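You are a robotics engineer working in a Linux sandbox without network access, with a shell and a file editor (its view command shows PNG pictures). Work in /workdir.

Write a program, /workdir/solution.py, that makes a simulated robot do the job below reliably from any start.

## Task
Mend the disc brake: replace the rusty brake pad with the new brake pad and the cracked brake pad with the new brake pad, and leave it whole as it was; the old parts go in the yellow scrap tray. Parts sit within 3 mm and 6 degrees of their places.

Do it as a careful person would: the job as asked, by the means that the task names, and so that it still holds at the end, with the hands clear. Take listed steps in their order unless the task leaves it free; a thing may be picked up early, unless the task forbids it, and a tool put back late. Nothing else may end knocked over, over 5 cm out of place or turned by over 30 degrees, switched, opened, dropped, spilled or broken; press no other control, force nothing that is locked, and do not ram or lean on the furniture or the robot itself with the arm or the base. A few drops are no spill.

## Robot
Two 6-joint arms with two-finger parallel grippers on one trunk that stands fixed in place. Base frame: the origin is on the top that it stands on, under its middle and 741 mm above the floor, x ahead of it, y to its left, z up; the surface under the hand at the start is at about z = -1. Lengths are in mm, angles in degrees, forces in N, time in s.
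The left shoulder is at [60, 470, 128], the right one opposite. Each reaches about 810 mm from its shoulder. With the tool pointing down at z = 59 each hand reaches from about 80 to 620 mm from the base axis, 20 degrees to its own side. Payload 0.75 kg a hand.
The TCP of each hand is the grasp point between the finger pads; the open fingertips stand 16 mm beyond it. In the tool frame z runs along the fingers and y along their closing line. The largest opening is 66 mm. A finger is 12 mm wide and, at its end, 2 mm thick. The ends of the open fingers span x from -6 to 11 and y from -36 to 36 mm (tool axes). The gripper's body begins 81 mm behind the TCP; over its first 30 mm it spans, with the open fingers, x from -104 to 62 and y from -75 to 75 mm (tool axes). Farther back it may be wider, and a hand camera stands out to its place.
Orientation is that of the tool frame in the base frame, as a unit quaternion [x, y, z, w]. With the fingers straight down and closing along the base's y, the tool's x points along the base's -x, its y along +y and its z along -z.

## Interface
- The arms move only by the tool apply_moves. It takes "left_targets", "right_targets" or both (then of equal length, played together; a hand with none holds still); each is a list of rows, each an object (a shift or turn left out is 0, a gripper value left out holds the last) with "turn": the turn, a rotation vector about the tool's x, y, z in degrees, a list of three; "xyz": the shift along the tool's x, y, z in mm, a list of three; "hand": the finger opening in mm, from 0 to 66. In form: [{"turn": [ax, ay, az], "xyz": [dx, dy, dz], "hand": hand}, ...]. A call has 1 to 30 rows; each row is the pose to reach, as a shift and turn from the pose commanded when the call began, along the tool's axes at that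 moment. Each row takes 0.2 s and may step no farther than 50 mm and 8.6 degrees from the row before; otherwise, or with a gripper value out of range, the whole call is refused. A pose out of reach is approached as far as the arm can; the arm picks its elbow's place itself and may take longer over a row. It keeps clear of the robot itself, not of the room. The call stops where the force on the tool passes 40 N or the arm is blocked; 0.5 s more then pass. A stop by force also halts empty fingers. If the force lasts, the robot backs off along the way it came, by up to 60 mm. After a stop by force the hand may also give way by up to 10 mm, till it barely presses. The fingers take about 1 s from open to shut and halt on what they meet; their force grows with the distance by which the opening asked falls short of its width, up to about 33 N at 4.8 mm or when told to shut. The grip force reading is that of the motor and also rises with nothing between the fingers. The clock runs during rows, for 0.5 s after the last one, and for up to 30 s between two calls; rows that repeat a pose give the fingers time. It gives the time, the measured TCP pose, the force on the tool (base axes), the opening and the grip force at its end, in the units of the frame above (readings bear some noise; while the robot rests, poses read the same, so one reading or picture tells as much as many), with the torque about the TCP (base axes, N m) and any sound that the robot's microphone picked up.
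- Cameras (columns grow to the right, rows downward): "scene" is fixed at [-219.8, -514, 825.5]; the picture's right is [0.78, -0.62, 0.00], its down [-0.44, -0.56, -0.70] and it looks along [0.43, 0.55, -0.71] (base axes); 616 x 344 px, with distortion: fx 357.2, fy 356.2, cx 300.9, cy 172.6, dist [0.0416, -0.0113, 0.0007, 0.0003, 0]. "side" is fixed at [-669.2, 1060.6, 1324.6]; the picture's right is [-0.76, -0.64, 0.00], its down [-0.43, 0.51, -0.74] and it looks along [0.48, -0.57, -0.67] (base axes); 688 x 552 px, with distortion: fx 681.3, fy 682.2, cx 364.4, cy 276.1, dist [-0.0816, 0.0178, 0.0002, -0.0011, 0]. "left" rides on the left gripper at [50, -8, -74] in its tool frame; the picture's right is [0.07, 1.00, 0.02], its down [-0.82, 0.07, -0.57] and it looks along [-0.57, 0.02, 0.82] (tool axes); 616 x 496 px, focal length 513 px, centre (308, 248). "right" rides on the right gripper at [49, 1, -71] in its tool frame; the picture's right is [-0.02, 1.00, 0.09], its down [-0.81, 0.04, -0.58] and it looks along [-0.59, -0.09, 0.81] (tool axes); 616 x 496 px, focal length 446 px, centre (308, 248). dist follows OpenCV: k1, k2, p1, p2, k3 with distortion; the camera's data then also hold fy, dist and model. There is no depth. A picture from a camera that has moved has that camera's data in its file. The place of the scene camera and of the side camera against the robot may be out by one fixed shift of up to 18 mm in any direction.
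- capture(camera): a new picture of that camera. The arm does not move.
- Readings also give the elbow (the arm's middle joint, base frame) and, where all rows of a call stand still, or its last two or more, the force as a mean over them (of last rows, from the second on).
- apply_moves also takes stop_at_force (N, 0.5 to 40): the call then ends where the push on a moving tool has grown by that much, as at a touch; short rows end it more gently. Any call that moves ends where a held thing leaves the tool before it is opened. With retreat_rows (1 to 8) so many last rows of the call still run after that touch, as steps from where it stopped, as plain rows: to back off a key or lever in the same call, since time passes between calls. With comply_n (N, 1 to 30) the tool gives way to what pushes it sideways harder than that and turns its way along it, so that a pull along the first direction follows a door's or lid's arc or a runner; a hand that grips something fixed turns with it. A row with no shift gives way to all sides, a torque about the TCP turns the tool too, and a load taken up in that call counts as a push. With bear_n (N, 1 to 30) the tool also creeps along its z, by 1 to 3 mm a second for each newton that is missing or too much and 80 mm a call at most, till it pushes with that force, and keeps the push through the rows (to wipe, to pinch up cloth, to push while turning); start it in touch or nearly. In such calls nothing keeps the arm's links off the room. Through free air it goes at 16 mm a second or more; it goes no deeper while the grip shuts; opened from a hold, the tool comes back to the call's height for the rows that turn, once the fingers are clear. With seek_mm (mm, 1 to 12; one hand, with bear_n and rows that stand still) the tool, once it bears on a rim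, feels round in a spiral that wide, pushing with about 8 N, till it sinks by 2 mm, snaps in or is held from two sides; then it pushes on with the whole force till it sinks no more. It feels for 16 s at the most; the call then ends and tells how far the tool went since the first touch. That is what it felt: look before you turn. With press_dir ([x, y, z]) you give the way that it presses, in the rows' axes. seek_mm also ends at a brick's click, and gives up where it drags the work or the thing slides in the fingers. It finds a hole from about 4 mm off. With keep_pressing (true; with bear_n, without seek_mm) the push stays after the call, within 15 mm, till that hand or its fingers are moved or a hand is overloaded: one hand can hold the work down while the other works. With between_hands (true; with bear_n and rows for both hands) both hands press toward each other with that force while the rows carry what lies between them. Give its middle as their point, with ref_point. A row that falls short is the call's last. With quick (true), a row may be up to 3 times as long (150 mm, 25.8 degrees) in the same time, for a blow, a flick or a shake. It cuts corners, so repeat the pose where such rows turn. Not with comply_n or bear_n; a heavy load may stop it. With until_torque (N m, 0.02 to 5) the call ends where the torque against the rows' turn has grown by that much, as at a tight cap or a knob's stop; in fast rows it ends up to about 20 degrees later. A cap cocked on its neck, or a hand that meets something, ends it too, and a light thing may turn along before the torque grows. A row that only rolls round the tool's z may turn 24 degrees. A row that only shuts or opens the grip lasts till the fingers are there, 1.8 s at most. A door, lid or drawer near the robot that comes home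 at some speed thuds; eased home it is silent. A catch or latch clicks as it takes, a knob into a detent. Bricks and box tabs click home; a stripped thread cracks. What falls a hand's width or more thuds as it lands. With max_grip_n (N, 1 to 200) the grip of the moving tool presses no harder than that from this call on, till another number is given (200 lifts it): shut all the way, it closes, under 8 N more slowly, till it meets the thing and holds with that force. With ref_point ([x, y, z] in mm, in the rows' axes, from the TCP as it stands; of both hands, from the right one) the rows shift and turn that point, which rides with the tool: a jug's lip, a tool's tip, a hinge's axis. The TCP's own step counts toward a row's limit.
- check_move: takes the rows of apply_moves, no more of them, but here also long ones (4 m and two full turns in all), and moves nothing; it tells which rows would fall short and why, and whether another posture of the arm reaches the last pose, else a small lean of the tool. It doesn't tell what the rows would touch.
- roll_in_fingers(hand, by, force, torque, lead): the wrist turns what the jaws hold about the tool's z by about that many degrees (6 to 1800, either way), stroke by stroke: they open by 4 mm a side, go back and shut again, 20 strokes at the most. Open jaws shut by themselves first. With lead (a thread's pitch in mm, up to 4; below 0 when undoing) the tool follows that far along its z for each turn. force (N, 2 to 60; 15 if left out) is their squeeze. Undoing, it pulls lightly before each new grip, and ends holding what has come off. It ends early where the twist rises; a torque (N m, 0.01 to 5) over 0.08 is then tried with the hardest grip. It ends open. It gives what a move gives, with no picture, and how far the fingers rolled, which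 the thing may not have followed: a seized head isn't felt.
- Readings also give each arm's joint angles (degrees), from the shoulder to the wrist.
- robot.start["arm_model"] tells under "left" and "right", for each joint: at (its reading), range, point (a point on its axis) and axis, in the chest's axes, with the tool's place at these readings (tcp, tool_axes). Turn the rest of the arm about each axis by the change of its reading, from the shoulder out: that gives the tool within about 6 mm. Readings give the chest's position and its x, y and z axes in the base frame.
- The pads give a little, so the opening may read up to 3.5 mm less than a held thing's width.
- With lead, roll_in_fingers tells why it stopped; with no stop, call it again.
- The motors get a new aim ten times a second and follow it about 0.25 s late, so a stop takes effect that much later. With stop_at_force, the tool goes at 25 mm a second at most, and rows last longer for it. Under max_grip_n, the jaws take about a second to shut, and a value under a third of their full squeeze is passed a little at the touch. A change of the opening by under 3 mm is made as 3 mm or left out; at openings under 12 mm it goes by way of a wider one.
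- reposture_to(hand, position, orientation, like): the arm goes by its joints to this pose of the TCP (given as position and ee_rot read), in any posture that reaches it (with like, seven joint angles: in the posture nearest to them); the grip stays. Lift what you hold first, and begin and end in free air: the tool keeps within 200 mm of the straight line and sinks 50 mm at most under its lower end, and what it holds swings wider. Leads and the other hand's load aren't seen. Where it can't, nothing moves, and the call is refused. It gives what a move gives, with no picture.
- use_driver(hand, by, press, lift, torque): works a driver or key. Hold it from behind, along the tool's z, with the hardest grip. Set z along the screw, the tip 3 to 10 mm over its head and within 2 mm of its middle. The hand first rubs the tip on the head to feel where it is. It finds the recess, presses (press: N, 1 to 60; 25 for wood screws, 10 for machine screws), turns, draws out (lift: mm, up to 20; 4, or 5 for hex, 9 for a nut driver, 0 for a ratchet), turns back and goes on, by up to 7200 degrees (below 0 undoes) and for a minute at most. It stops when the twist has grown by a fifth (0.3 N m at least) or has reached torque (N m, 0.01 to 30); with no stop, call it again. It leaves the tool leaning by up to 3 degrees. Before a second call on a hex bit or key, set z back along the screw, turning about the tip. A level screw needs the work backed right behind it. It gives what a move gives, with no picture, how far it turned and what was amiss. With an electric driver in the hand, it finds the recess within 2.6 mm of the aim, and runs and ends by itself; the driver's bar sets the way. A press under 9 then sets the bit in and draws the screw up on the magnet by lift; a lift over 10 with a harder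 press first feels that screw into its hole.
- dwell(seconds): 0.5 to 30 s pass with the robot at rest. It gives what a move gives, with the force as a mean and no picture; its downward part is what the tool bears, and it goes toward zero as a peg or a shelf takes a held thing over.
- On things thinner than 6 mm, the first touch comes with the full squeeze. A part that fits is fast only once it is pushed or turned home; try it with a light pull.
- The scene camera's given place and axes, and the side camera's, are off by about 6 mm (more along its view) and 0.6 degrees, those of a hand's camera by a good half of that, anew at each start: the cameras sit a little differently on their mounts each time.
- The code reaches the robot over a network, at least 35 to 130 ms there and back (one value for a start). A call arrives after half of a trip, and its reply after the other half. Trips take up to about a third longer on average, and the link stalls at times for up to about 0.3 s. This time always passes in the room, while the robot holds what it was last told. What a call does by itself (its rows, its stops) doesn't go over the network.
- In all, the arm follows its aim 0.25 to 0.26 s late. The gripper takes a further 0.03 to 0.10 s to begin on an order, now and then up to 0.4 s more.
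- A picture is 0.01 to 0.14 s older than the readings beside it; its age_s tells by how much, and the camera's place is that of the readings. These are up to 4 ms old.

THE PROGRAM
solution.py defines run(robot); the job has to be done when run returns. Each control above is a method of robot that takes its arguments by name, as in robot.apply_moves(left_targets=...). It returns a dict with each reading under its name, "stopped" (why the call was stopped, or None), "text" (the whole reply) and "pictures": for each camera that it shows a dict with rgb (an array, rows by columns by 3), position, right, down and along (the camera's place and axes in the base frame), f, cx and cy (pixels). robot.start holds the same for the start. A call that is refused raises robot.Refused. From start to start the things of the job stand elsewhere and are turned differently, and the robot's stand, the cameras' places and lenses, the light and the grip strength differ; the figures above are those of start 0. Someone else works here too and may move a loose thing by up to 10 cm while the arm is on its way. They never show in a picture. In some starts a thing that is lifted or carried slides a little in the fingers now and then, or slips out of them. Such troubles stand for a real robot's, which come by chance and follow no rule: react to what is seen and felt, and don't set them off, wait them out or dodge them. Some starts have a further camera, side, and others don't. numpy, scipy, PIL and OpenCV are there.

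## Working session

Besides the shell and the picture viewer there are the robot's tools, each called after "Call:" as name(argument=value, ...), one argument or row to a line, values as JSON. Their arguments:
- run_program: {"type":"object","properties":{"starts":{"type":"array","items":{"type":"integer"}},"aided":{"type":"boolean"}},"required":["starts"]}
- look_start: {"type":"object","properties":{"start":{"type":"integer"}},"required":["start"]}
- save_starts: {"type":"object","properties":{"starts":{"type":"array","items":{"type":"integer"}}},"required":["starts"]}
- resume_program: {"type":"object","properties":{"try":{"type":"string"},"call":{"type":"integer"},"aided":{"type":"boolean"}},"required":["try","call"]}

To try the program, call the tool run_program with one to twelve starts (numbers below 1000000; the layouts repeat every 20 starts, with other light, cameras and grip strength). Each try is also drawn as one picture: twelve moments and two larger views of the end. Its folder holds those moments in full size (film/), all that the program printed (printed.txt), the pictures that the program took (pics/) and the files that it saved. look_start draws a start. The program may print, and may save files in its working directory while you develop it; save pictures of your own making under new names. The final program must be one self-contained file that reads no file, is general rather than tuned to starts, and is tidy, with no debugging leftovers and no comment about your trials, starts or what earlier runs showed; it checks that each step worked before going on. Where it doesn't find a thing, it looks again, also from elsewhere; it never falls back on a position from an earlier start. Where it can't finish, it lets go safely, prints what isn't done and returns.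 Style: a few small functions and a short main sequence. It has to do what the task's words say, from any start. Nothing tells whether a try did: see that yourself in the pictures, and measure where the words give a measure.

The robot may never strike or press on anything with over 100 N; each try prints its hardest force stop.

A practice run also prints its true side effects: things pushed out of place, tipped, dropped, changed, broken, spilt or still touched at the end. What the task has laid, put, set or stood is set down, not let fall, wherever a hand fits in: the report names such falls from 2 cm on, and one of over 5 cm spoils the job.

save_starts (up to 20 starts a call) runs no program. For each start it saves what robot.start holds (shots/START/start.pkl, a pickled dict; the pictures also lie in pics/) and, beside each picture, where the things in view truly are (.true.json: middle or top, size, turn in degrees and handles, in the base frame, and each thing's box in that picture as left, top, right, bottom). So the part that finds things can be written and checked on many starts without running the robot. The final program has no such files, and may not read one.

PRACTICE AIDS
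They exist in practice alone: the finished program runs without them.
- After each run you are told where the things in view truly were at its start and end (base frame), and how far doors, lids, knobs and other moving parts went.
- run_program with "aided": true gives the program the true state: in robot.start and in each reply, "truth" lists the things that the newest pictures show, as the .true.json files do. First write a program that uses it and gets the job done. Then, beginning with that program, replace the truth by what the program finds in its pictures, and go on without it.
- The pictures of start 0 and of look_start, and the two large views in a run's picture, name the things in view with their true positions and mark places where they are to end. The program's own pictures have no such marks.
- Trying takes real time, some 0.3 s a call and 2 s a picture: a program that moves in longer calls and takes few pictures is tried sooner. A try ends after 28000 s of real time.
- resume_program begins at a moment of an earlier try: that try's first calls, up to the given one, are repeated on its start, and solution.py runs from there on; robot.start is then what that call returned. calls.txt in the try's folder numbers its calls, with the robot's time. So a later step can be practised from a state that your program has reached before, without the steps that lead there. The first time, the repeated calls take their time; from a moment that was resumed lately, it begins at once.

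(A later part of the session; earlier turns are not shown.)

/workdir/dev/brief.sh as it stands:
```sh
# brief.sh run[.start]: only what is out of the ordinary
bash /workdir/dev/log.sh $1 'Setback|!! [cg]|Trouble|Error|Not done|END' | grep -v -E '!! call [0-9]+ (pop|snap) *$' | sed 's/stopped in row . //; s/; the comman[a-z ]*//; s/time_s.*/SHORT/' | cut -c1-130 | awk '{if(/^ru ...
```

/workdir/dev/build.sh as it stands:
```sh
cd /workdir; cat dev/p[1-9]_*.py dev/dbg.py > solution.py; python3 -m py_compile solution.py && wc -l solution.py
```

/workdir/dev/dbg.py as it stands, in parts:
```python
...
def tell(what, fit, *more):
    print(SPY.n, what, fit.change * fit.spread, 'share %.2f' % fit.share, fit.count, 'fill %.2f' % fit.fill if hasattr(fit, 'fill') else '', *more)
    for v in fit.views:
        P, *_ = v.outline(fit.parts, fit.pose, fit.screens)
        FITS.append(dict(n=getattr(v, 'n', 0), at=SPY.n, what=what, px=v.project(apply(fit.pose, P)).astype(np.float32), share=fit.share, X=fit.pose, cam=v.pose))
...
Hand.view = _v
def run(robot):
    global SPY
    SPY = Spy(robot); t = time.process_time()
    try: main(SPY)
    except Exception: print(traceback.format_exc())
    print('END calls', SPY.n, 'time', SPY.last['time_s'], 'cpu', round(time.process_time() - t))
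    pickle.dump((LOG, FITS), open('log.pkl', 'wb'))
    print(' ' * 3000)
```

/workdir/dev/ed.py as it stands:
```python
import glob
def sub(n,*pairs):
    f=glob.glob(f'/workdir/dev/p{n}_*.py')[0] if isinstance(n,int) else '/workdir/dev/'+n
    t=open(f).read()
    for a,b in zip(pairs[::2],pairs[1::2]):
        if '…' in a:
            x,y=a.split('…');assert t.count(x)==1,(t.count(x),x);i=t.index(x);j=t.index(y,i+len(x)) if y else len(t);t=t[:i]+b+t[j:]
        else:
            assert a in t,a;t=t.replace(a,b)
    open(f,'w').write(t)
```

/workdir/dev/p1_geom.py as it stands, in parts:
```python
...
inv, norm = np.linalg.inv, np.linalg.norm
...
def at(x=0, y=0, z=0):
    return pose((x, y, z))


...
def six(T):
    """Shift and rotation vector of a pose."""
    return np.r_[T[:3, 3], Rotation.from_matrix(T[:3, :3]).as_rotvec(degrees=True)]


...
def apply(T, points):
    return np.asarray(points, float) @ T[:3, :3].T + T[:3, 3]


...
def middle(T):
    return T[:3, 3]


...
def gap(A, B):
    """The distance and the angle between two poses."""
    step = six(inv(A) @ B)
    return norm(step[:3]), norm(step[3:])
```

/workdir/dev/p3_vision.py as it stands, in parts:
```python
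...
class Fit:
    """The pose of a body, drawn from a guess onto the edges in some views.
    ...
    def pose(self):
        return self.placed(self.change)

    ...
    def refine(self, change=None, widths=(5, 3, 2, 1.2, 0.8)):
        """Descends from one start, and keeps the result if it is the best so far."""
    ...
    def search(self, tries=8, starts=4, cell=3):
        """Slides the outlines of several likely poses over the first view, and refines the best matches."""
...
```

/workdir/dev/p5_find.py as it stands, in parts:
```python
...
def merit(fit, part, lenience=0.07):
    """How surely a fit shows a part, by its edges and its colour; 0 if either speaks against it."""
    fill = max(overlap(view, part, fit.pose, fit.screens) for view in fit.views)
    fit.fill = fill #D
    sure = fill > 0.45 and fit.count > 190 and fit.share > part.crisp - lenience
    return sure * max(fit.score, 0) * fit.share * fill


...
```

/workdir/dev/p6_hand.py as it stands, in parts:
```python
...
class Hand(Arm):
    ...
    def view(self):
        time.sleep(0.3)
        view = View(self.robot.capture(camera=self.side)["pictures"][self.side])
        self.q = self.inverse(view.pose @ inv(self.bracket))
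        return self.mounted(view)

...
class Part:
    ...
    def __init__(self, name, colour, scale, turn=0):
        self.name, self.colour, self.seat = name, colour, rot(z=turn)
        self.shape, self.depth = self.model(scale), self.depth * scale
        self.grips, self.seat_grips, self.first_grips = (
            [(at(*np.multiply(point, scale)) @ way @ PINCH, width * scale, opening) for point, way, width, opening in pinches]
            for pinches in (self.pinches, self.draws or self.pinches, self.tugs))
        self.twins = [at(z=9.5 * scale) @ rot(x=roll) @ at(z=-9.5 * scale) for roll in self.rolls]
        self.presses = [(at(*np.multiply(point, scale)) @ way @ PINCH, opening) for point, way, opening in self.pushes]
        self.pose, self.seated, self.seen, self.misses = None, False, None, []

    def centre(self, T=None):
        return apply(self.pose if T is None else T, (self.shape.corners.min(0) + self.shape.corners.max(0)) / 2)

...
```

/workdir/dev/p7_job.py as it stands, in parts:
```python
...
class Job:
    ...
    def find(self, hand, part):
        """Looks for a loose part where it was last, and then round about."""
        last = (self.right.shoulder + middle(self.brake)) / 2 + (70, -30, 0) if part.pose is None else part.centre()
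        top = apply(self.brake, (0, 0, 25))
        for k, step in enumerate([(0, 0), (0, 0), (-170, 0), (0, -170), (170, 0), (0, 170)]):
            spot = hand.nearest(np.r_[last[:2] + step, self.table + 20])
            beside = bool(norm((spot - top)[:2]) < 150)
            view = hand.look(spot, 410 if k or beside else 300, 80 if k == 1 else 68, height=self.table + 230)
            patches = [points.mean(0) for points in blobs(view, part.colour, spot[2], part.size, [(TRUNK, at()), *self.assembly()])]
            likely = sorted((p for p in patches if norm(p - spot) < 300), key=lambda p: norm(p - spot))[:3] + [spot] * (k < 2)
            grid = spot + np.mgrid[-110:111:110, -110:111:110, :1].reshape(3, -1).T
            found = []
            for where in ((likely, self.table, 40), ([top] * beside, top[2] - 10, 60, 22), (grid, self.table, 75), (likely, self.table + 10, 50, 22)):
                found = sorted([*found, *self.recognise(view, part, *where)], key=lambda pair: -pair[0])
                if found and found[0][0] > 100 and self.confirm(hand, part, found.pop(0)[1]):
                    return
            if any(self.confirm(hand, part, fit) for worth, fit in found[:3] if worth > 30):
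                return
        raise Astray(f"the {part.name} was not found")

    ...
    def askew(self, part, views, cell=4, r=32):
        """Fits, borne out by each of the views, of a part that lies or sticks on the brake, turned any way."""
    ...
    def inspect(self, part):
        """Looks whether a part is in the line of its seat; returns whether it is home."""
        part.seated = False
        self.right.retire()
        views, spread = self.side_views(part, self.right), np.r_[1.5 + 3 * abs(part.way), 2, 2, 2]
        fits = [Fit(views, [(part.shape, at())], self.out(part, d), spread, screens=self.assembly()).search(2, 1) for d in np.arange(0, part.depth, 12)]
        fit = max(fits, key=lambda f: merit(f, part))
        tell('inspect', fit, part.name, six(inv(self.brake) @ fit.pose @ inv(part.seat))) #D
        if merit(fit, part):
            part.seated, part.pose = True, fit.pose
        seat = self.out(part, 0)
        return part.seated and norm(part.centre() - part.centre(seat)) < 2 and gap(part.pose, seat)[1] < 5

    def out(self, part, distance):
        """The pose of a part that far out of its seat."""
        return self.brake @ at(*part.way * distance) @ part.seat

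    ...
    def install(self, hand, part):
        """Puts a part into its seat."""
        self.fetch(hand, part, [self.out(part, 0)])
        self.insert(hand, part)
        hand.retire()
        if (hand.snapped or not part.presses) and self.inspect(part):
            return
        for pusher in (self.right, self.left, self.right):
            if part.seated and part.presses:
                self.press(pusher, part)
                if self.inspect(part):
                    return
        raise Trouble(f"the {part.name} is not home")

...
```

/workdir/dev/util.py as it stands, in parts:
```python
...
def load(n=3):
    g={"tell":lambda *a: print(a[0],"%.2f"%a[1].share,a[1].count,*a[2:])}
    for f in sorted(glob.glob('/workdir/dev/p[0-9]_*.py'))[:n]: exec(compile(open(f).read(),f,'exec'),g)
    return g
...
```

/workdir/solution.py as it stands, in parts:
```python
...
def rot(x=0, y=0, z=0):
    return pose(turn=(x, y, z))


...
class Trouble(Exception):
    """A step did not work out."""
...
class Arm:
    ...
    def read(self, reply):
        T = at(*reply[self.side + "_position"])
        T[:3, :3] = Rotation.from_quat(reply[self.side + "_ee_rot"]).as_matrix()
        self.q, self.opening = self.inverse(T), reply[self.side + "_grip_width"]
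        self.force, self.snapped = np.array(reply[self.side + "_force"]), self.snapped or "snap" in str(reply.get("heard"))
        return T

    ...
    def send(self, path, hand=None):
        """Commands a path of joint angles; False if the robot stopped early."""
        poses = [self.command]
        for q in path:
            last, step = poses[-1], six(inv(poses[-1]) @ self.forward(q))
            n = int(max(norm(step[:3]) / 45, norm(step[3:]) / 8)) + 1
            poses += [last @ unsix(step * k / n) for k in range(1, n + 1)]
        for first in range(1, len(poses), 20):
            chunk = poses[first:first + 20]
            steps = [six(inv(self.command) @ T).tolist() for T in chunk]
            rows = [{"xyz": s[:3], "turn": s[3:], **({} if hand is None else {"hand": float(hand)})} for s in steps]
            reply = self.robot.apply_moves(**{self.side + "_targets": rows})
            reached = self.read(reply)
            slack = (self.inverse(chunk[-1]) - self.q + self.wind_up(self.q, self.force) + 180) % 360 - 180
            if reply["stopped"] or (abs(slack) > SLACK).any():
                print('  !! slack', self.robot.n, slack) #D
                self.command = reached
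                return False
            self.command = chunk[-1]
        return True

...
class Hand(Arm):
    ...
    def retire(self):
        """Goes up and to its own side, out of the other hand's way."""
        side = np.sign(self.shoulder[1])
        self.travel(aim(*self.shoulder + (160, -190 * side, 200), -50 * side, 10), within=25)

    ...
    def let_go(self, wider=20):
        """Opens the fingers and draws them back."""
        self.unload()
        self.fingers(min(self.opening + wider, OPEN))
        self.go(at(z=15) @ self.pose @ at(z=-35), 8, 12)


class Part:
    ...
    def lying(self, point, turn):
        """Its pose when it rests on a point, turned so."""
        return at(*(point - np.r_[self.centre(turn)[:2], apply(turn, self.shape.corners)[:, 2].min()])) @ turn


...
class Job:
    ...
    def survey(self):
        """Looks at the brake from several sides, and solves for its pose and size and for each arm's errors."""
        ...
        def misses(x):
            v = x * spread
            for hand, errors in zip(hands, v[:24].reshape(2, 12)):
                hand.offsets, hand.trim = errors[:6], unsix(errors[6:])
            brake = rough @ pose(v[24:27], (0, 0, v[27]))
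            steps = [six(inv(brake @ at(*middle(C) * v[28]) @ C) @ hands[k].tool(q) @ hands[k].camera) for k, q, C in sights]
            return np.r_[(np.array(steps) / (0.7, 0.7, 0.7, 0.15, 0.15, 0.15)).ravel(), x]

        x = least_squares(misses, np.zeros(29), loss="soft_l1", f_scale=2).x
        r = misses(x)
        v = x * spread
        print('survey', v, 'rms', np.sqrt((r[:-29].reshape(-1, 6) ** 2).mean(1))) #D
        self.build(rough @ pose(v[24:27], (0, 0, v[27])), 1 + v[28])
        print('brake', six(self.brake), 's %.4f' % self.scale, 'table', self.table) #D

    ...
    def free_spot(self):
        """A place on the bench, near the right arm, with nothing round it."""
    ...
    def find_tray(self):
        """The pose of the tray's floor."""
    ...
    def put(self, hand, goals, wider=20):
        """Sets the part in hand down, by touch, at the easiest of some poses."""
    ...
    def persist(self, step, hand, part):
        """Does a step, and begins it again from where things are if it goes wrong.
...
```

```bash
cd /workdir/dev; cat > /tmp/e.py <<'E'
from ed import sub
sub(7,'''        part.seen = Fit([view], fit.parts…    def find(self''','''        fit = Fit([view], fit.parts, both.pose, (1.5, 1.5, 0.5, 1, 1, 1), screens=fit.screens).refine()
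        sure = merit(fit, part, 0); tell('confirm', fit, round(sure), part.centre(both.pose), both.pose[2, :3]) #D
        if merit(fit, part, 0) < 40:
            return False
        sunk, ray = self.table - apply(fit.pose, part.shape.corners)[:, 2].min(), middle(view.pose) - centre
        print('  sunk', round(sunk, 1)) #D
        part.pose, part.screens = at(*ray / ray[2] * sunk * (sunk > -3)) @ fit.pose, fit.screens
        return True

''','''((likely, self.table, 40), ([top] * beside, top[2] - 10, 60, 22), (grid, self.table, 75), (likely, self.table + 10, 50, 22))''',
'''((likely, self.table, 40), (grid, self.table, 75), (likely, self.table + 10, 50, 22), ([top] * beside, top[2] - 10, 60, 22))''',
'''        """Looks whether a part is in the line of its seat; returns whether it is home."""''','''        """Looks whether a part is in its seat or on the brake; returns whether it is home."""''',
'''        fit = max(fits, key=lambda f: merit(f, part))
        tell('inspect'…        seat = self.out(part, 0)''','''        tell('inspect0', max(fits, key=lambda f: merit(f, part)), part.name) #D
        fits = [fit for fit in fits if merit(fit, part)] or list(self.askew(part, views))
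        if fits:
            part.seated, part.pose = True, max(fits, key=lambda fit: merit(fit, part)).pose
            tell('inspect', max(fits, key=lambda f: merit(f, part)), part.name, six(inv(self.brake) @ part.pose @ inv(part.seat))) #D
''','''        view, body, screens = hand.view(), [(part.shape…        print('  close''','''        fit = Fit([hand.view()], [(part.shape, at())], part.pose, (3, 3, 0.3, 1, 1, 2), screens=part.screens).search(4, 2)
''','''            if part.seated and part.presses:''','''            if part.seated and part.presses and gap(part.pose, self.out(part, 0))[1] < 15:''')
sub(6,"self.seated, self.seen, self.misses = None, False, None, []","self.seated, self.screens, self.misses = None, False, [], []")
E
PYTHONPATH=. python3 /tmp/e.py; cd ..; bash dev/build.sh
```

```text
1256 solution.py
```

```bash
cd /workdir/dev; cat > /tmp/e.py <<'E'
from ed import sub
sub(7,'''

def main(robot):…''','''
    def stand_clear(self, hand):
        """Sets down what a hand still holds, and takes the hand away."""
        try:
            if hand.load:
                spot = self.free_spot() if hand is self.right else middle(self.find_tray())
                self.put(hand, [hand.load.lying(spot, rot(z=yaw) @ rest) for rest in hand.load.rests for yaw in range(0, 360, 30)])
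            hand.let_go()
            hand.retire()
        except Trouble as trouble:
            print(f"The {hand.side} hand may not be clear: {trouble}.")


def steps(job):
    """The job in its order, as (step, hand, part)."""
    return ([(job.park, job.right, part) for part in (job.cover, job.pin)]
            + [(job.scrap, job.left, part) for part in job.old]
            + [(job.install, job.right, part) for part in (*job.new, job.pin, job.cover)])


def run(robot):
    job, done = Job(robot), 0
    try:
        job.survey()
        for step in steps(job):
            job.persist(*step)
            done += 1
        print("The brake is mended, and the old pads are in the scrap tray.")
    except Trouble as trouble:
        undone = ", ".join(f"{step.__name__} the {part.name}" for step, _, part in steps(job)[done:])
        print(f"Stopped: {trouble}. Not done: {undone}.")
    for hand in (job.left, job.right):
        job.stand_clear(hand)
''','''        r = misses(x)
''','''        misses(x)  # leaves the arms with these errors
        r = misses(x) #D
''')
sub(4,'''            reply = self.robot.apply_moves(**{self.side + "_targets": rows})
''','''            try:
                reply = self.robot.apply_moves(**{self.side + "_targets": rows})
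            except self.robot.Refused as refusal:
                raise Trouble(f"a move of the {self.side} arm was refused") from refusal
''')
sub('dbg.py','def run(robot):','main = run\ndef run(robot):')
E
PYTHONPATH=. python3 /tmp/e.py; cd ..; cat > dev/final.sh <<'E'
cd /workdir; cat dev/p[1-9]_*.py | grep -v '#D$' | python3 -c "import sys; sys.stdout.write(sys.stdin.read().rstrip() + '\n')" > solution.py; python3 -m py_compile solution.py && wc -l solution.py
E
bash dev/final.sh; grep -n "print\|tell" solution.py; bash dev/build.sh
```

```text
1221 solution.py
698:    Each kind tells: way and depth, how it comes out of its seat; tight, over how much of that depth it resists;
1177:                print(f"Setback: {trouble}.")
1199:            print(f"The {hand.side} hand may not be clear: {trouble}.")
1216:        print("The brake is mended, and the old pads are in the scrap tray.")
1219:        print(f"Stopped: {trouble}. Not done: {undone}.")
1280 solution.py
```

Call:
run_program(
  starts=[2,40,41,44,45,46,48,49,50,51],
  aided=true,
)

```text
start 2: the program ran to its end; ended at 833 s after 555 calls; force stops 0; side effects: none; picture: runs/027_start2/film.png
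truly, at the start (base frame, mm): new brake pad middle [118.0, -339.0, 47.0], turned -105.0 degrees; new brake pad middle [172.0, -353.0, 47.0], turned -105.0 degrees; pad pin middle [221.0, -97.0, 135.0], turned -105.0 degrees; pad cover middle [231.0, -100.0, 142.0], turned -105.0 degrees; rusty brake pad middle [220.0, -97.0, 133.0], turned -105.0 degrees; cracked brake pad middle [243.0, -103.0, 133.0], turned 75.0 degrees; yellow scrap tray top [270.0, 185.0, -2.0], turned -110.0 degrees; hydraulic fluid bottle middle [628.0, -245.0, 94.0], turned -39.0 degrees; scrap tray middle [270.0, 185.0, 10.0], turned -110.0 degrees; leaflet middle [600.0, 133.0, 133.0], turned -103.0 degrees
truly, at the end (base frame, mm): new brake pad middle [389.0, -328.0, 1.0], turned 120.0 degrees; new brake pad middle [244.0, -103.0, 133.0], turned 75.0 degrees; pad pin middle [358.0, -508.0, -1.0], turned -90.0 degrees; pad cover middle [408.0, -407.0, 10.0], turned 179.0 degrees; rusty brake pad middle [304.0, 183.0, 4.0], turned -21.0 degrees; cracked brake pad middle [240.0, 203.0, 4.0], turned 160.0 degrees; yellow scrap tray top [270.0, 185.0, -2.0], turned -110.0 degrees; scrap tray middle [270.0, 185.0, 10.0], turned -110.0 degrees

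start 40: the program ran to its end; ended at 798 s after 591 calls; force stops 0; side effects: none; picture: runs/027_start40/film.png
truly, at the start (base frame, mm): new brake pad middle [168.0, -274.0, 54.0], turned -79.0 degrees; new brake pad middle [224.0, -263.0, 54.0], turned -79.0 degrees; pad pin middle [157.0, -11.0, 144.0], turned -79.0 degrees; pad cover middle [167.0, -9.0, 151.0], turned -79.0 degrees; rusty brake pad middle [155.0, -11.0, 142.0], turned -79.0 degrees; cracked brake pad middle [180.0, -7.0, 142.0], turned 101.0 degrees; yellow scrap tray top [112.0, 254.0, 3.0], turned -76.0 degrees; leaflet middle [378.0, 395.0, 126.0], turned -80.0 degrees; brake cleaner can middle [506.0, 663.0, 108.0], turned -51.0 degrees; hydraulic fluid bottle middle [611.0, -87.0, 103.0], turned -53.0 degrees; scrap tray middle [112.0, 254.0, 16.0], turned -76.0 degrees
truly, at the end (base frame, mm): new brake pad middle [179.0, -7.0, 142.0], turned 100.0 degrees; new brake pad middle [155.0, -12.0, 142.0], turned -80.0 degrees; pad pin middle [157.0, -11.0, 144.0], turned -79.0 degrees; pad cover middle [167.0, -9.0, 151.0], turned -80.0 degrees; rusty brake pad middle [149.0, 268.0, 10.0], turned -164.0 degrees; cracked brake pad middle [86.0, 254.0, 10.0], turned 13.0 degrees; yellow scrap tray top [114.0, 256.0, 3.0], turned -76.0 degrees; leaflet middle [378.0, 395.0, 126.0], turned -80.0 degrees; scrap tray middle [114.0, 256.0, 16.0], turned -76.0 degrees

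start 41: the program ran to its end; ended at 897 s after 628 calls; force stops 0; side effects: none; picture: runs/027_start41/film.png
truly, at the start (base frame, mm): new brake pad middle [237.0, -290.0, 46.0], turned -80.0 degrees; new brake pad middle [268.0, -265.0, 46.0], turned -85.0 degrees; pad pin middle [227.0, -28.0, 133.0], turned -80.0 degrees; pad cover middle [237.0, -26.0, 140.0], turned -80.0 degrees; rusty brake pad middle [225.0, -28.0, 131.0], turned -80.0 degrees; cracked brake pad middle [249.0, -24.0, 131.0], turned 100.0 degrees; yellow scrap tray top [187.0, 247.0, -3.0], turned -79.0 degrees; leaflet middle [437.0, 257.0, 135.0], turned -76.0 degrees; scrap tray middle [187.0, 247.0, 11.0], turned -79.0 degrees; hydraulic fluid bottle middle [637.0, -55.0, 98.0], turned -91.0 degrees
truly, at the end (base frame, mm): new brake pad middle [249.0, -24.0, 131.0], turned 100.0 degrees; new brake pad middle [225.0, -28.0, 131.0], turned -80.0 degrees; pad pin middle [226.0, -28.0, 133.0], turned -79.0 degrees; pad cover middle [237.0, -26.0, 140.0], turned -80.0 degrees; rusty brake pad middle [219.0, 259.0, 4.0], turned -170.0 degrees; cracked brake pad middle [152.0, 247.0, 4.0], turned 8.0 degrees; yellow scrap tray top [186.0, 247.0, -3.0], turned -79.0 degrees; leaflet middle [437.0, 257.0, 135.0], turned -76.0 degrees; scrap tray middle [186.0, 247.0, 11.0], turned -79.0 degrees

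start 44: the program ran to its end; ended at 813 s after 620 calls; force stops 0; side effects: none; picture: runs/027_start44/film.png
truly, at the start (base frame, mm): new brake pad middle [167.0, -241.0, 46.0], turned -103.0 degrees; new brake pad middle [249.0, -254.0, 46.0], turned -111.0 degrees; pad pin middle [263.0, 4.0, 138.0], turned -103.0 degrees; pad cover middle [274.0, 1.0, 145.0], turned -103.0 degrees; rusty brake pad middle [261.0, 4.0, 135.0], turned -103.0 degrees; cracked brake pad middle [286.0, -2.0, 135.0], turned 77.0 degrees; yellow scrap tray top [339.0, 255.0, -5.0], turned -114.0 degrees; scrap tray middle [339.0, 255.0, 8.0], turned -114.0 degrees; leaflet middle [572.0, 208.0, 121.0], turned -99.0 degrees; hydraulic fluid bottle middle [639.0, -171.0, 100.0], turned -108.0 degrees
truly, at the end (base frame, mm): new brake pad middle [287.0, -2.0, 135.0], turned 76.0 degrees; new brake pad middle [262.0, 5.0, 135.0], turned -104.0 degrees; pad pin middle [264.0, 4.0, 138.0], turned -103.0 degrees; pad cover middle [274.0, 1.0, 145.0], turned -104.0 degrees; rusty brake pad middle [373.0, 243.0, 2.0], turned -26.0 degrees; cracked brake pad middle [311.0, 269.0, 2.0], turned 155.0 degrees; yellow scrap tray top [339.0, 255.0, -5.0], turned -114.0 degrees; scrap tray middle [339.0, 255.0, 8.0], turned -114.0 degrees; leaflet middle [572.0, 208.0, 121.0], turned -99.0 degrees

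start 45: the program ran to its end; ended at 862 s after 660 calls; force stops 0; side effects: none; picture: runs/027_start45/film.png
truly, at the start (base frame, mm): new brake pad middle [176.0, -358.0, 52.0], turned -99.0 degrees; new brake pad middle [233.0, -368.0, 52.0], turned -99.0 degrees; pad pin middle [255.0, -108.0, 144.0], turned -99.0 degrees; pad cover middle [265.0, -109.0, 151.0], turned -99.0 degrees; rusty brake pad middle [253.0, -107.0, 141.0], turned -99.0 degrees; cracked brake pad middle [278.0, -111.0, 141.0], turned 81.0 degrees; yellow scrap tray top [294.0, 150.0, 1.0], turned -103.0 degrees; hydraulic fluid bottle middle [660.0, -329.0, 101.0], turned -129.0 degrees; scrap tray middle [294.0, 150.0, 14.0], turned -103.0 degrees
truly, at the end (base frame, mm): new brake pad middle [278.0, -112.0, 141.0], turned 80.0 degrees; new brake pad middle [253.0, -108.0, 141.0], turned -99.0 degrees; pad pin middle [255.0, -108.0, 144.0], turned -99.0 degrees; pad cover middle [265.0, -109.0, 151.0], turned -100.0 degrees; rusty brake pad middle [331.0, 147.0, 8.0], turned -24.0 degrees; cracked brake pad middle [256.0, 162.0, 8.0], turned 161.0 degrees; yellow scrap tray top [294.0, 150.0, 1.0], turned -103.0 degrees; scrap tray middle [294.0, 150.0, 14.0], turned -103.0 degrees

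start 46: the program ran to its end; ended at 916 s after 682 calls; force stops 0; side effects: none; picture: runs/027_start46/film.png
truly, at the start (base frame, mm): new brake pad middle [275.0, -248.0, 50.0], turned -76.0 degrees; new brake pad middle [330.0, -235.0, 50.0], turned -76.0 degrees; pad pin middle [248.0, 13.0, 139.0], turned -76.0 degrees; pad cover middle [259.0, 16.0, 145.0], turned -76.0 degrees; rusty brake pad middle [247.0, 13.0, 136.0], turned -76.0 degrees; cracked brake pad middle [270.0, 19.0, 136.0], turned 104.0 degrees; yellow scrap tray top [181.0, 295.0, 0.0], turned -72.0 degrees; scrap tray middle [181.0, 295.0, 14.0], turned -72.0 degrees; leaflet middle [532.0, 343.0, 134.0], turned -72.0 degrees
truly, at the end (base frame, mm): new brake pad middle [270.0, 18.0, 136.0], turned 103.0 degrees; new brake pad middle [246.0, 13.0, 136.0], turned -76.0 degrees; pad pin middle [249.0, 13.0, 139.0], turned -76.0 degrees; pad cover middle [259.0, 16.0, 145.0], turned -77.0 degrees; rusty brake pad middle [212.0, 318.0, 7.0], turned 17.0 degrees; cracked brake pad middle [146.0, 291.0, 7.0], turned -162.0 degrees; yellow scrap tray top [181.0, 295.0, 0.0], turned -72.0 degrees; scrap tray middle [181.0, 295.0, 14.0], turned -72.0 degrees; leaflet middle [532.0, 343.0, 134.0], turned -72.0 degrees

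start 48: the program ran to its end; ended at 843 s after 645 calls; force stops 0; side effects: none; picture: runs/027_start48/film.png
truly, at the start (base frame, mm): new brake pad middle [304.0, -230.0, 52.0], turned -83.0 degrees; new brake pad middle [364.0, -223.0, 52.0], turned -83.0 degrees; pad pin middle [311.0, 33.0, 147.0], turned -83.0 degrees; pad cover middle [322.0, 34.0, 154.0], turned -83.0 degrees; rusty brake pad middle [309.0, 33.0, 144.0], turned -83.0 degrees; cracked brake pad middle [335.0, 36.0, 144.0], turned 97.0 degrees; yellow scrap tray top [261.0, 312.0, -1.0], turned -79.0 degrees; scrap tray middle [261.0, 312.0, 13.0], turned -79.0 degrees; leaflet middle [507.0, 387.0, 126.0], turned -91.0 degrees
truly, at the end (base frame, mm): new brake pad middle [309.0, 33.0, 144.0], turned -83.0 degrees; new brake pad middle [335.0, 36.0, 144.0], turned 97.0 degrees; pad pin middle [311.0, 33.0, 147.0], turned -83.0 degrees; pad cover middle [322.0, 34.0, 155.0], turned -83.0 degrees; rusty brake pad middle [294.0, 325.0, 6.0], turned 10.0 degrees; cracked brake pad middle [226.0, 314.0, 6.0], turned 12.0 degrees; yellow scrap tray top [261.0, 312.0, -1.0], turned -79.0 degrees; scrap tray middle [261.0, 312.0, 13.0], turned -79.0 degrees; leaflet middle [507.0, 387.0, 126.0], turned -91.0 degrees

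start 49: the program ran to its end; ended at 798 s after 596 calls; force stops 0; side effects: none; picture: runs/027_start49/film.png
truly, at the start (base frame, mm): new brake pad middle [206.0, -242.0, 49.0], turned -97.0 degrees; new brake pad middle [264.0, -249.0, 49.0], turned -97.0 degrees; pad pin middle [274.0, 12.0, 142.0], turned -97.0 degrees; pad cover middle [285.0, 10.0, 149.0], turned -97.0 degrees; rusty brake pad middle [273.0, 12.0, 139.0], turned -97.0 degrees; cracked brake pad middle [298.0, 9.0, 139.0], turned 83.0 degrees; yellow scrap tray top [309.0, 304.0, -3.0], turned -97.0 degrees; scrap tray middle [309.0, 304.0, 11.0], turned -97.0 degrees
truly, at the end (base frame, mm): new brake pad middle [298.0, 10.0, 139.0], turned 82.0 degrees; new brake pad middle [355.0, -251.0, 41.0], turned 29.0 degrees; pad pin middle [379.0, -484.0, -1.0], turned -90.0 degrees; pad cover middle [437.0, -392.0, 10.0], turned 179.0 degrees; rusty brake pad middle [347.0, 305.0, 4.0], turned -8.0 degrees; cracked brake pad middle [279.0, 311.0, 4.0], turned 172.0 degrees; yellow scrap tray top [309.0, 304.0, -3.0], turned -97.0 degrees; scrap tray middle [309.0, 304.0, 11.0], turned -97.0 degrees

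start 50: the program ran to its end; ended at 889 s after 644 calls; force stops 0; side effects: none; picture: runs/027_start50/film.png
truly, at the start (base frame, mm): new brake pad middle [191.0, -258.0, 55.0], turned -82.0 degrees; new brake pad middle [249.0, -250.0, 55.0], turned -82.0 degrees; pad pin middle [192.0, 4.0, 147.0], turned -82.0 degrees; pad cover middle [203.0, 6.0, 154.0], turned -82.0 degrees; rusty brake pad middle [191.0, 4.0, 145.0], turned -82.0 degrees; cracked brake pad middle [216.0, 8.0, 145.0], turned 98.0 degrees; yellow scrap tray top [172.0, 268.0, 3.0], turned -91.0 degrees; scrap tray middle [172.0, 268.0, 16.0], turned -91.0 degrees; hydraulic fluid bottle middle [623.0, -17.0, 102.0], turned -105.0 degrees; leaflet middle [493.0, 394.0, 123.0], turned -77.0 degrees
truly, at the end (base frame, mm): new brake pad middle [216.0, 8.0, 145.0], turned 98.0 degrees; new brake pad middle [191.0, 5.0, 145.0], turned -82.0 degrees; pad pin middle [193.0, 4.0, 147.0], turned -82.0 degrees; pad cover middle [203.0, 6.0, 154.0], turned -83.0 degrees; rusty brake pad middle [206.0, 287.0, 10.0], turned -179.0 degrees; cracked brake pad middle [142.0, 280.0, 10.0], turned -1.0 degrees; yellow scrap tray top [172.0, 270.0, 3.0], turned -91.0 degrees; scrap tray middle [172.0, 270.0, 16.0], turned -91.0 degrees; leaflet middle [493.0, 394.0, 123.0], turned -77.0 degrees

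start 51: the program ran to its end; ended at 874 s after 607 calls; force stops 0; side effects: none; picture: runs/027_start51/film.png
truly, at the start (base frame, mm): new brake pad middle [246.0, -322.0, 54.0], turned -93.0 degrees; new brake pad middle [304.0, -326.0, 54.0], turned -93.0 degrees; pad pin middle [298.0, -65.0, 145.0], turned -93.0 degrees; pad cover middle [309.0, -65.0, 152.0], turned -93.0 degrees; rusty brake pad middle [297.0, -65.0, 142.0], turned -93.0 degrees; cracked brake pad middle [322.0, -66.0, 142.0], turned 87.0 degrees; yellow scrap tray top [308.0, 229.0, 3.0], turned -93.0 degrees; scrap tray middle [308.0, 229.0, 16.0], turned -93.0 degrees
truly, at the end (base frame, mm): new brake pad middle [322.0, -65.0, 142.0], turned 86.0 degrees; new brake pad middle [297.0, -65.0, 142.0], turned -93.0 degrees; pad pin middle [297.0, -65.0, 145.0], turned -94.0 degrees; pad cover middle [309.0, -65.0, 152.0], turned -94.0 degrees; rusty brake pad middle [348.0, 245.0, 10.0], turned -7.0 degrees; cracked brake pad middle [274.0, 236.0, 10.0], turned 175.0 degrees; yellow scrap tray top [308.0, 229.0, 3.0], turned -93.0 degrees; scrap tray middle [308.0, 229.0, 16.0], turned -93.0 degrees
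```

```bash
cd /workdir; cat dev/log.sh dev/rec.sh; bash dev/brief.sh 27
```

```text
# log.sh run[.start] [grep pattern] [from pattern]
cd /workdir; r=${1%%.*}; s=${1#*.}; [ "$s" = "$1" ] && s='*'
for d in runs/$(printf %03d $((10#$r)))_start$s; do echo $d; sed -n "/${3:-.}/,\$p" $d/printed.txt | grep -v -e '^ *[~^]*$' -e '^ *File' -e Traceback -e 'try: main' | grep -E -e "${2:-.}" | sed 's/  */ /g; s/\[ /[/g; s/\. / /g; s/ \]/]/g' | awk '/^ shove/{printf "%s/%s ", $3,$4; s=1; next} {if(s)print ""; s=0; print substr($0,1,220)}'; done
bash /workdir/dev/log.sh $1 'recognise|confirm|inspect|close |Setback|INJ|^grasp|END|tray' "$2" | sed -E 's/(recognise|confirm|inspect) \[[^]]*\]/\1/; s/ share//; s/recognise/rec/' | cut -c1-140 | head -${3:-30}

027_start2:  !! call 386 stopped in row 20 (right hand): the held thing left the tool| Setback: the new front pad left the fingers.|  !! go left [-0.2 -0.8 -2.5] 0.3818308738357656| Setback: the new front pad is not seen in the hand.| Setback: the new front pad is not seen in the hand.| Setback: the new front pad is not seen in the hand.| Setback: the new front pad is not seen in the hand.| Setback: the new front pad is not seen in the hand.| Setback: the new front pad is not seen in the hand.| Setback: the new front pad is not seen in the hand.| Setback: the new front pad is not seen in the hand.| Stopped: gave up on the new front pad Not done: install the new front pad, install the pad pin, install the pad cover.| END calls 555 time 832.9 cpu 116| 
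027_start40: END calls 591 time 797.5 cpu 47| 
027_start41:  !! go left [-0.5 -1.1 -4.3] 0.47577359443003636| END calls 628 time 896.8 cpu 49| 
027_start44: END calls 620 time 813.1 cpu 51| 
027_start45:  !! call 519 (right hand): the arm was blocked (hand on something outside)|  !! call 520 (right hand): the arm was blocked (hand on something outside)| END calls 660 time 862.3 cpu 51| 
027_start46:  !! go left [-1 -0.2 -0.6] 0.19548132258297765| END calls 682 time 916.1 cpu 63| 
027_start48: END calls 645 time 842.7 cpu 49| 
027_start49: Setback: the new front pad is not seen in the hand.|  !! go left [1.5 2 4.9] 0.2582711584074497| Setback: the new front pad is not seen in the hand.|  !! go left [-1.3 -3.9 0.3] 0.40417387620348355| Setback: the new front pad is not seen in the hand.| Setback: the new front pad is not seen in the hand.|  !! go left [1.5 1.5 -7.8] 0.8248516894391474| Setback: the new front pad is not seen in the hand.|  !! go left [-0.8 0.3 -13.1] 1.5178078937387325| Setback: the new front pad is not seen in the hand.| Setback: the new front pad is not seen in the hand.| Setback: the new front pad is not seen in the hand.| Setback: the new front pad is not seen in the hand.| Stopped: gave up on the new front pad Not done: install the new front pad, install the pad pin, install the pad cover.| END calls 596 time 798.1 cpu 54| 
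027_start50: END calls 644 time 889.3 cpu 86| 
027_start51: END calls 607 time 874.2 cpu 94| 
```

```bash
cd /workdir; bash dev/log.sh 27.2 '' 'call 386' | head -50; bash dev/log.sh 27.49 '' 'inspect .*new rear' | head -50; cat dev/fits.py
```

```text
runs/027_start2
 !! call 386 stopped in row 20 (right hand): the held thing left the tool; the commanded pose is now th thud 
 !! slack 386 [1.5 2.8 -1.7 -1.7 0 6.3]
Setback: the new front pad left the fingers.
 at call 386
 !! beyond range [71.8 0.2 82.5 -10.8 130.7 -8.6]
395 anchor [0.3 0.3 -0.2 0.1 -0.2 -0.2] share 0.75 811 
397 anchor [-0.4 -0.3 0.3 -0.1 0.2 0.1] share 0.78 949 
397 inspect0 [2 2.7 7.7 -5.6 -0.7 0.9] share 0.27 572 fill 0.11 new front pad
400 recognise [-22.1 -27.9 -0.3 -1.5 0.4 0.2] share 0.60 225 fill 0.79 new front pad 75 0 merit 41 [249.7 -191.1 4.4] [-1 -0 -0.]
400 recognise [36.8 51.4 -5.1 14.7 -40.6 -7.7] share 0.76 372 fill 0.89 new front pad 50 22 merit 112 [198.2 -239.7 47.5] [0.4 -0.5 0.7]
400 recognise [5.2 69.2 -24.4 27.8 24 -8.4] share 0.69 388 fill 0.80 new front pad 50 22 merit 62 [175.1 -224.5 28.9] [0.4 0.4 0.8]
402 confirm [-7.8 7.8 -14.1 -8.6 -8.5 -6.7] share 0.29 814 
402 confirm [0.2 2.2 0.1 -0.1 0.8 -3.9] share 0.23 468 fill 0.00 0 [189.6 -230.1 32.3] [0.3 -0.7 0.6]
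404 confirm [-2.1 3.5 -4.7 -0.7 -6.1 -2.8] share 0.43 933 
404 confirm [-0.8 0 0 -0.2 -0.8 -0.7] share 0.22 520 fill 0.04 0 [172 -221 24.5] [0.4 0.3 0.8]
406 confirm [0.1 1.1 -1.4 1.3 0.3 0.1] share 0.48 574 
406 confirm [-0.2 0 -0 0.4 -0.1 -0.1] share 0.35 396 fill 0.96 0 [249.7 -189.9 3.2] [-1 0 -0.]
408 recognise [-26.4 -0.7 -3.5 -0.3 -1.5 2.4] share 0.79 647 fill 0.84 new front pad 40 0 merit 184 [385.7 -219 1.7] [1 0 0.]
408 recognise [7.4 62.8 -1.5 18.6 10 2.6] share 0.62 388 fill 0.67 new front pad 40 0 merit 32 [171.4 -222.7 42.6] [0.3 0.2 0.9]
410 confirm [1.5 -1.1 4.9 -1.1 1.4 0.6] share 0.72 1230 
410 confirm [0 0.4 -0.4 0.1 -0.2 -0.3] share 0.79 609 fill 0.81 202 [387.3 -220 6.4] [1 0 0.]
 sunk -1.3
417 look_closer [2 -1.1 -0.4 0.8 0.7 -0.1] share 0.67 336 
 close 80.54665819988286 0.9058140027988635 [389.4 -220 4.2]
 !! go left [-0.2 -0.8 -2.5] 0.3818308738357656
0.0/11.2 0.0/19.9 3.0/24.1 0.0/2.7 2.0/2.7 2.0/2.8 
grasp new front pad 0 7 5 off [2.6 -0.5 -3.3 0 0.3 -0.1] opening 19.6 20.5
458 anchor [-0 0.3 -0.1 0.1 -0.1 -0.2] share 0.61 875 
460 anchor [-0 0 0.2 -0.1 0.1 0.2] share 0.67 901 
460 sight [-2 -1.8 -0.2 1.1 -14.5 1.9] share 0.17 992 
460 sight [-1.3 -0.8 -0.7 -0.4 32.3 0.4] share 0.66 1050 
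 sight [21.9 -0.6 78.3 -0.6 -32.4 -0.5] 0.66 0.81
468 anchor [-0 0.2 0.4 0.2 -0.2 -0.1] share 0.62 802 
470 anchor [-0 -0.4 -0.3 -0.2 0.2 0.1] share 0.71 884 
470 sight [7.7 -2.8 -1.4 -2.5 -1.3 2.1] share 0.20 970 
470 sight [-3.5 3.4 1.8 13.3 -19.6 -6.7] share 0.25 856 
Setback: the new front pad is not seen in the hand.
 at call 470
478 anchor [0.1 0.3 -0.7 0.1 -0 -0.3] share 0.71 846 
480 anchor [-0.1 -0.5 0.6 -0.1 0 0.2] share 0.77 925 
480 sight [-9.4 -3.5 4.6 -0.3 -6.4 0.5] share 0.22 1067 
480 sight [9.6 5.5 4.3 13.9 -11.4 -5.1] share 0.28 984 
Setback: the new front pad is not seen in the hand.
 at call 480
487 anchor [0.2 0.3 -0.4 0.1 -0.1 -0.3] share 0.73 911 
489 anchor [-0.1 0 0.3 -0.1 0.1 0.3] share 0.77 930 
489 sight [-9.1 -2.8 11.2 -0.4 -2.1 -1.1] share 0.23 1079 
489 sight [12.6 -0.2 4.5 12.9 -12.3 0.4] share 0.26 977 
Setback: the new front pad is not seen in the hand.
runs/027_start49
378 inspect [0.5 0.4 0.3 -0.5 -0.6 0.5] share 0.77 450 fill 0.81 new rear pad [0.5 0.4 0.1 -0.4 -0.6 0.5]
381 recognise [21.9 -78.5 3.2 2.5 -1.6 -11.6] share 0.73 527 fill 0.91 new front pad 75 0 merit 112 [261.6 -246.2 46.3] [-0 -0 1.]
383 confirm [-2.4 -3.6 4.8 -2 1.3 4.6] share 0.61 1119 
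383 confirm [0.4 0.2 -0.5 0.1 -0.2 0.6] share 0.64 630 fill 0.83 118 [259.5 -249.8 51.2] [-0 -0 1.]
 sunk -8.2
386 look_closer [0.1 2.5 -0.1 0.5 0.3 0.4] share 0.89 62 
 close 0.0 0.9640666082383873 [260 -247.2 50.6]
0.0/8.6 0.0/16.5 3.0/23.4 0.0/2.9 2.0/7.5 
grasp new front pad 0 0 5 off [0.7 -1.2 0.7 0.4 -0.2 0.2] opening 3.6 4.6
403 anchor [0.5 1.1 -0.4 0.2 0.1 0.3] share 0.76 707 
405 anchor [-0.6 -1.1 0.6 -0.2 -0.1 -0.3] share 0.72 693 
405 sight [-4.4 1.2 2.3 1.3 -0.9 6.3] share 0.39 1076 
405 sight [-6.1 0.7 3.5 0.1 5.6 7.1] share 0.39 1097 
Setback: the new front pad is not seen in the hand.
 at call 405
412 anchor [0.3 1.2 -0.7 0.1 0.1 0.3] share 0.78 695 
414 anchor [-0.3 -1.2 0.7 -0.2 -0.2 -0.3] share 0.73 697 
414 sight [-2.4 0.5 1.5 0 0.2 -0.4] share 0.52 1073 
 sight [0 3.4 64.8 -0.3 -0.3 0.6] 0.52 0.54
 !! go left [1.5 2 4.9] 0.2582711584074497
428 anchor [0.6 1.3 -0.6 0.2 0.3 0.3] share 0.76 652 
430 anchor [-0.6 -1.1 0.6 -0.1 -0.2 -0.3] share 0.73 656 
430 sight [-4.2 2.2 -6.8 1.6 -2.8 10.7] share 0.45 1085 
430 sight [5.8 4.8 -6.2 0.2 26 12.9] share 0.34 928 
Setback: the new front pad is not seen in the hand.
 at call 430
446 anchor [0.7 1 -0.7 0.1 0.1 0.3] share 0.78 690 
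448 anchor [-0.6 -1 0.7 -0.2 -0.1 -0.3] share 0.74 707 
448 sight [-3.9 -0.1 -8.4 -0.1 -0.2 -0.2] share 0.53 1062 
 sight [-0.3 -1.1 71.6 -0.6 0.1 0.3] 0.53 0.52
 !! go left [-1.3 -3.9 0.3] 0.40417387620348355
462 anchor [0.5 1.1 -0.6 0.2 0.2 0.3] share 0.73 640 
464 anchor [-0.9 -1.2 0.6 -0.2 -0.2 -0.3] share 0.73 693 
464 sight [-4 -0.5 -11.4 1.4 -9.9 0.2] share 0.42 1038 
464 sight [-2.9 2.7 -13.7 -0.4 26 11.8] share 0.33 950 
Setback: the new front pad is not seen in the hand.
 at call 464
481 anchor [0.6 0.9 -0.7 0.1 0.1 0.3] share 0.77 692 
483 anchor [-0.5 -0.7 0.7 -0.1 -0.1 -0.3] share 0.74 697 
483 sight [-2.2 0.2 -9.8 0.8 -3.8 1] share 0.45 1044 
483 sight [-5.7 2.5 -12.2 1.8 2.1 10.8] share 0.38 1071 
Setback: the new front pad is not seen in the hand.
 at call 483
 !! go left [1.5 1.5 -7.8] 0.8248516894391474
501 anchor [0.7 1.2 -0.6 0.2 0.1 0.3] share 0.76 679 
503 anchor [-0.7 -1.4 0.3 -0.2 -0.1 -0.3] share 0.74 697 
503 sight [-3.7 0.1 -13.5 0.9 -4.2 0.5] share 0.55 1037 
 sight [1.8 1 72.6 3.4 -0.9 -0.7] 0.55 0.51
514 anchor [0.4 1.5 -0.4 0.3 0.2 0.3] share 0.75 633 
import sys;sys.path.insert(0,'dev')
from util import *
# fits.py run cols scale [what or picture numbers...]   (scale>1.4: crops round the fit)
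d=rundir(sys.argv[1]);k=float(sys.argv[3]);sel=sys.argv[4:]
L,F=pickle.load(open(d+'/log.pkl','rb'));ims=[];lab=[]
files=dict(zip([e['n'] for e in L if e['name']=='capture'],sorted((f for f in glob.glob(d+'/pics/*.png') if '/000_' not in f),key=lambda f:int(f.split('/')[-1].split('_')[0]))))
for f in F:
    if not f['n'] or (sel and f['what'] not in sel and str(f['n']) not in sel):continue
    im=cv2.imread(files[f['n']])[...,::-1]
    im=cv2.resize(im,None,fx=k,fy=k,interpolation=cv2.INTER_AREA if k<1 else cv2.INTER_CUBIC).copy()
    px=(f['px']+.5)*k-.5
    for u,v in px: cv2.circle(im,(int(round(u)),int(round(v))),0,(0,255,0),-1)
    if k>1.4 and len(px):
        c=np.clip(px.mean(0),200,np.array(im.shape[1::-1])-200).astype(int);im=im[c[1]-200:c[1]+200,c[0]-200:c[0]+200]
    ims.append(im);lab.append(f"{f['n']} {f['what']} {f['share']:.2f}")
tile(ims,cols=int(sys.argv[2]),labels=lab)
```

```bash
cd /workdir; python3 dev/fits.py 27.2 4 .6 417 458 460 468 470 478; cp pics/a.png pics/b.png; python3 dev/fits.py 27.49 4 .62 381 383 386 403 405 412 414
```

```text
(no output)
```

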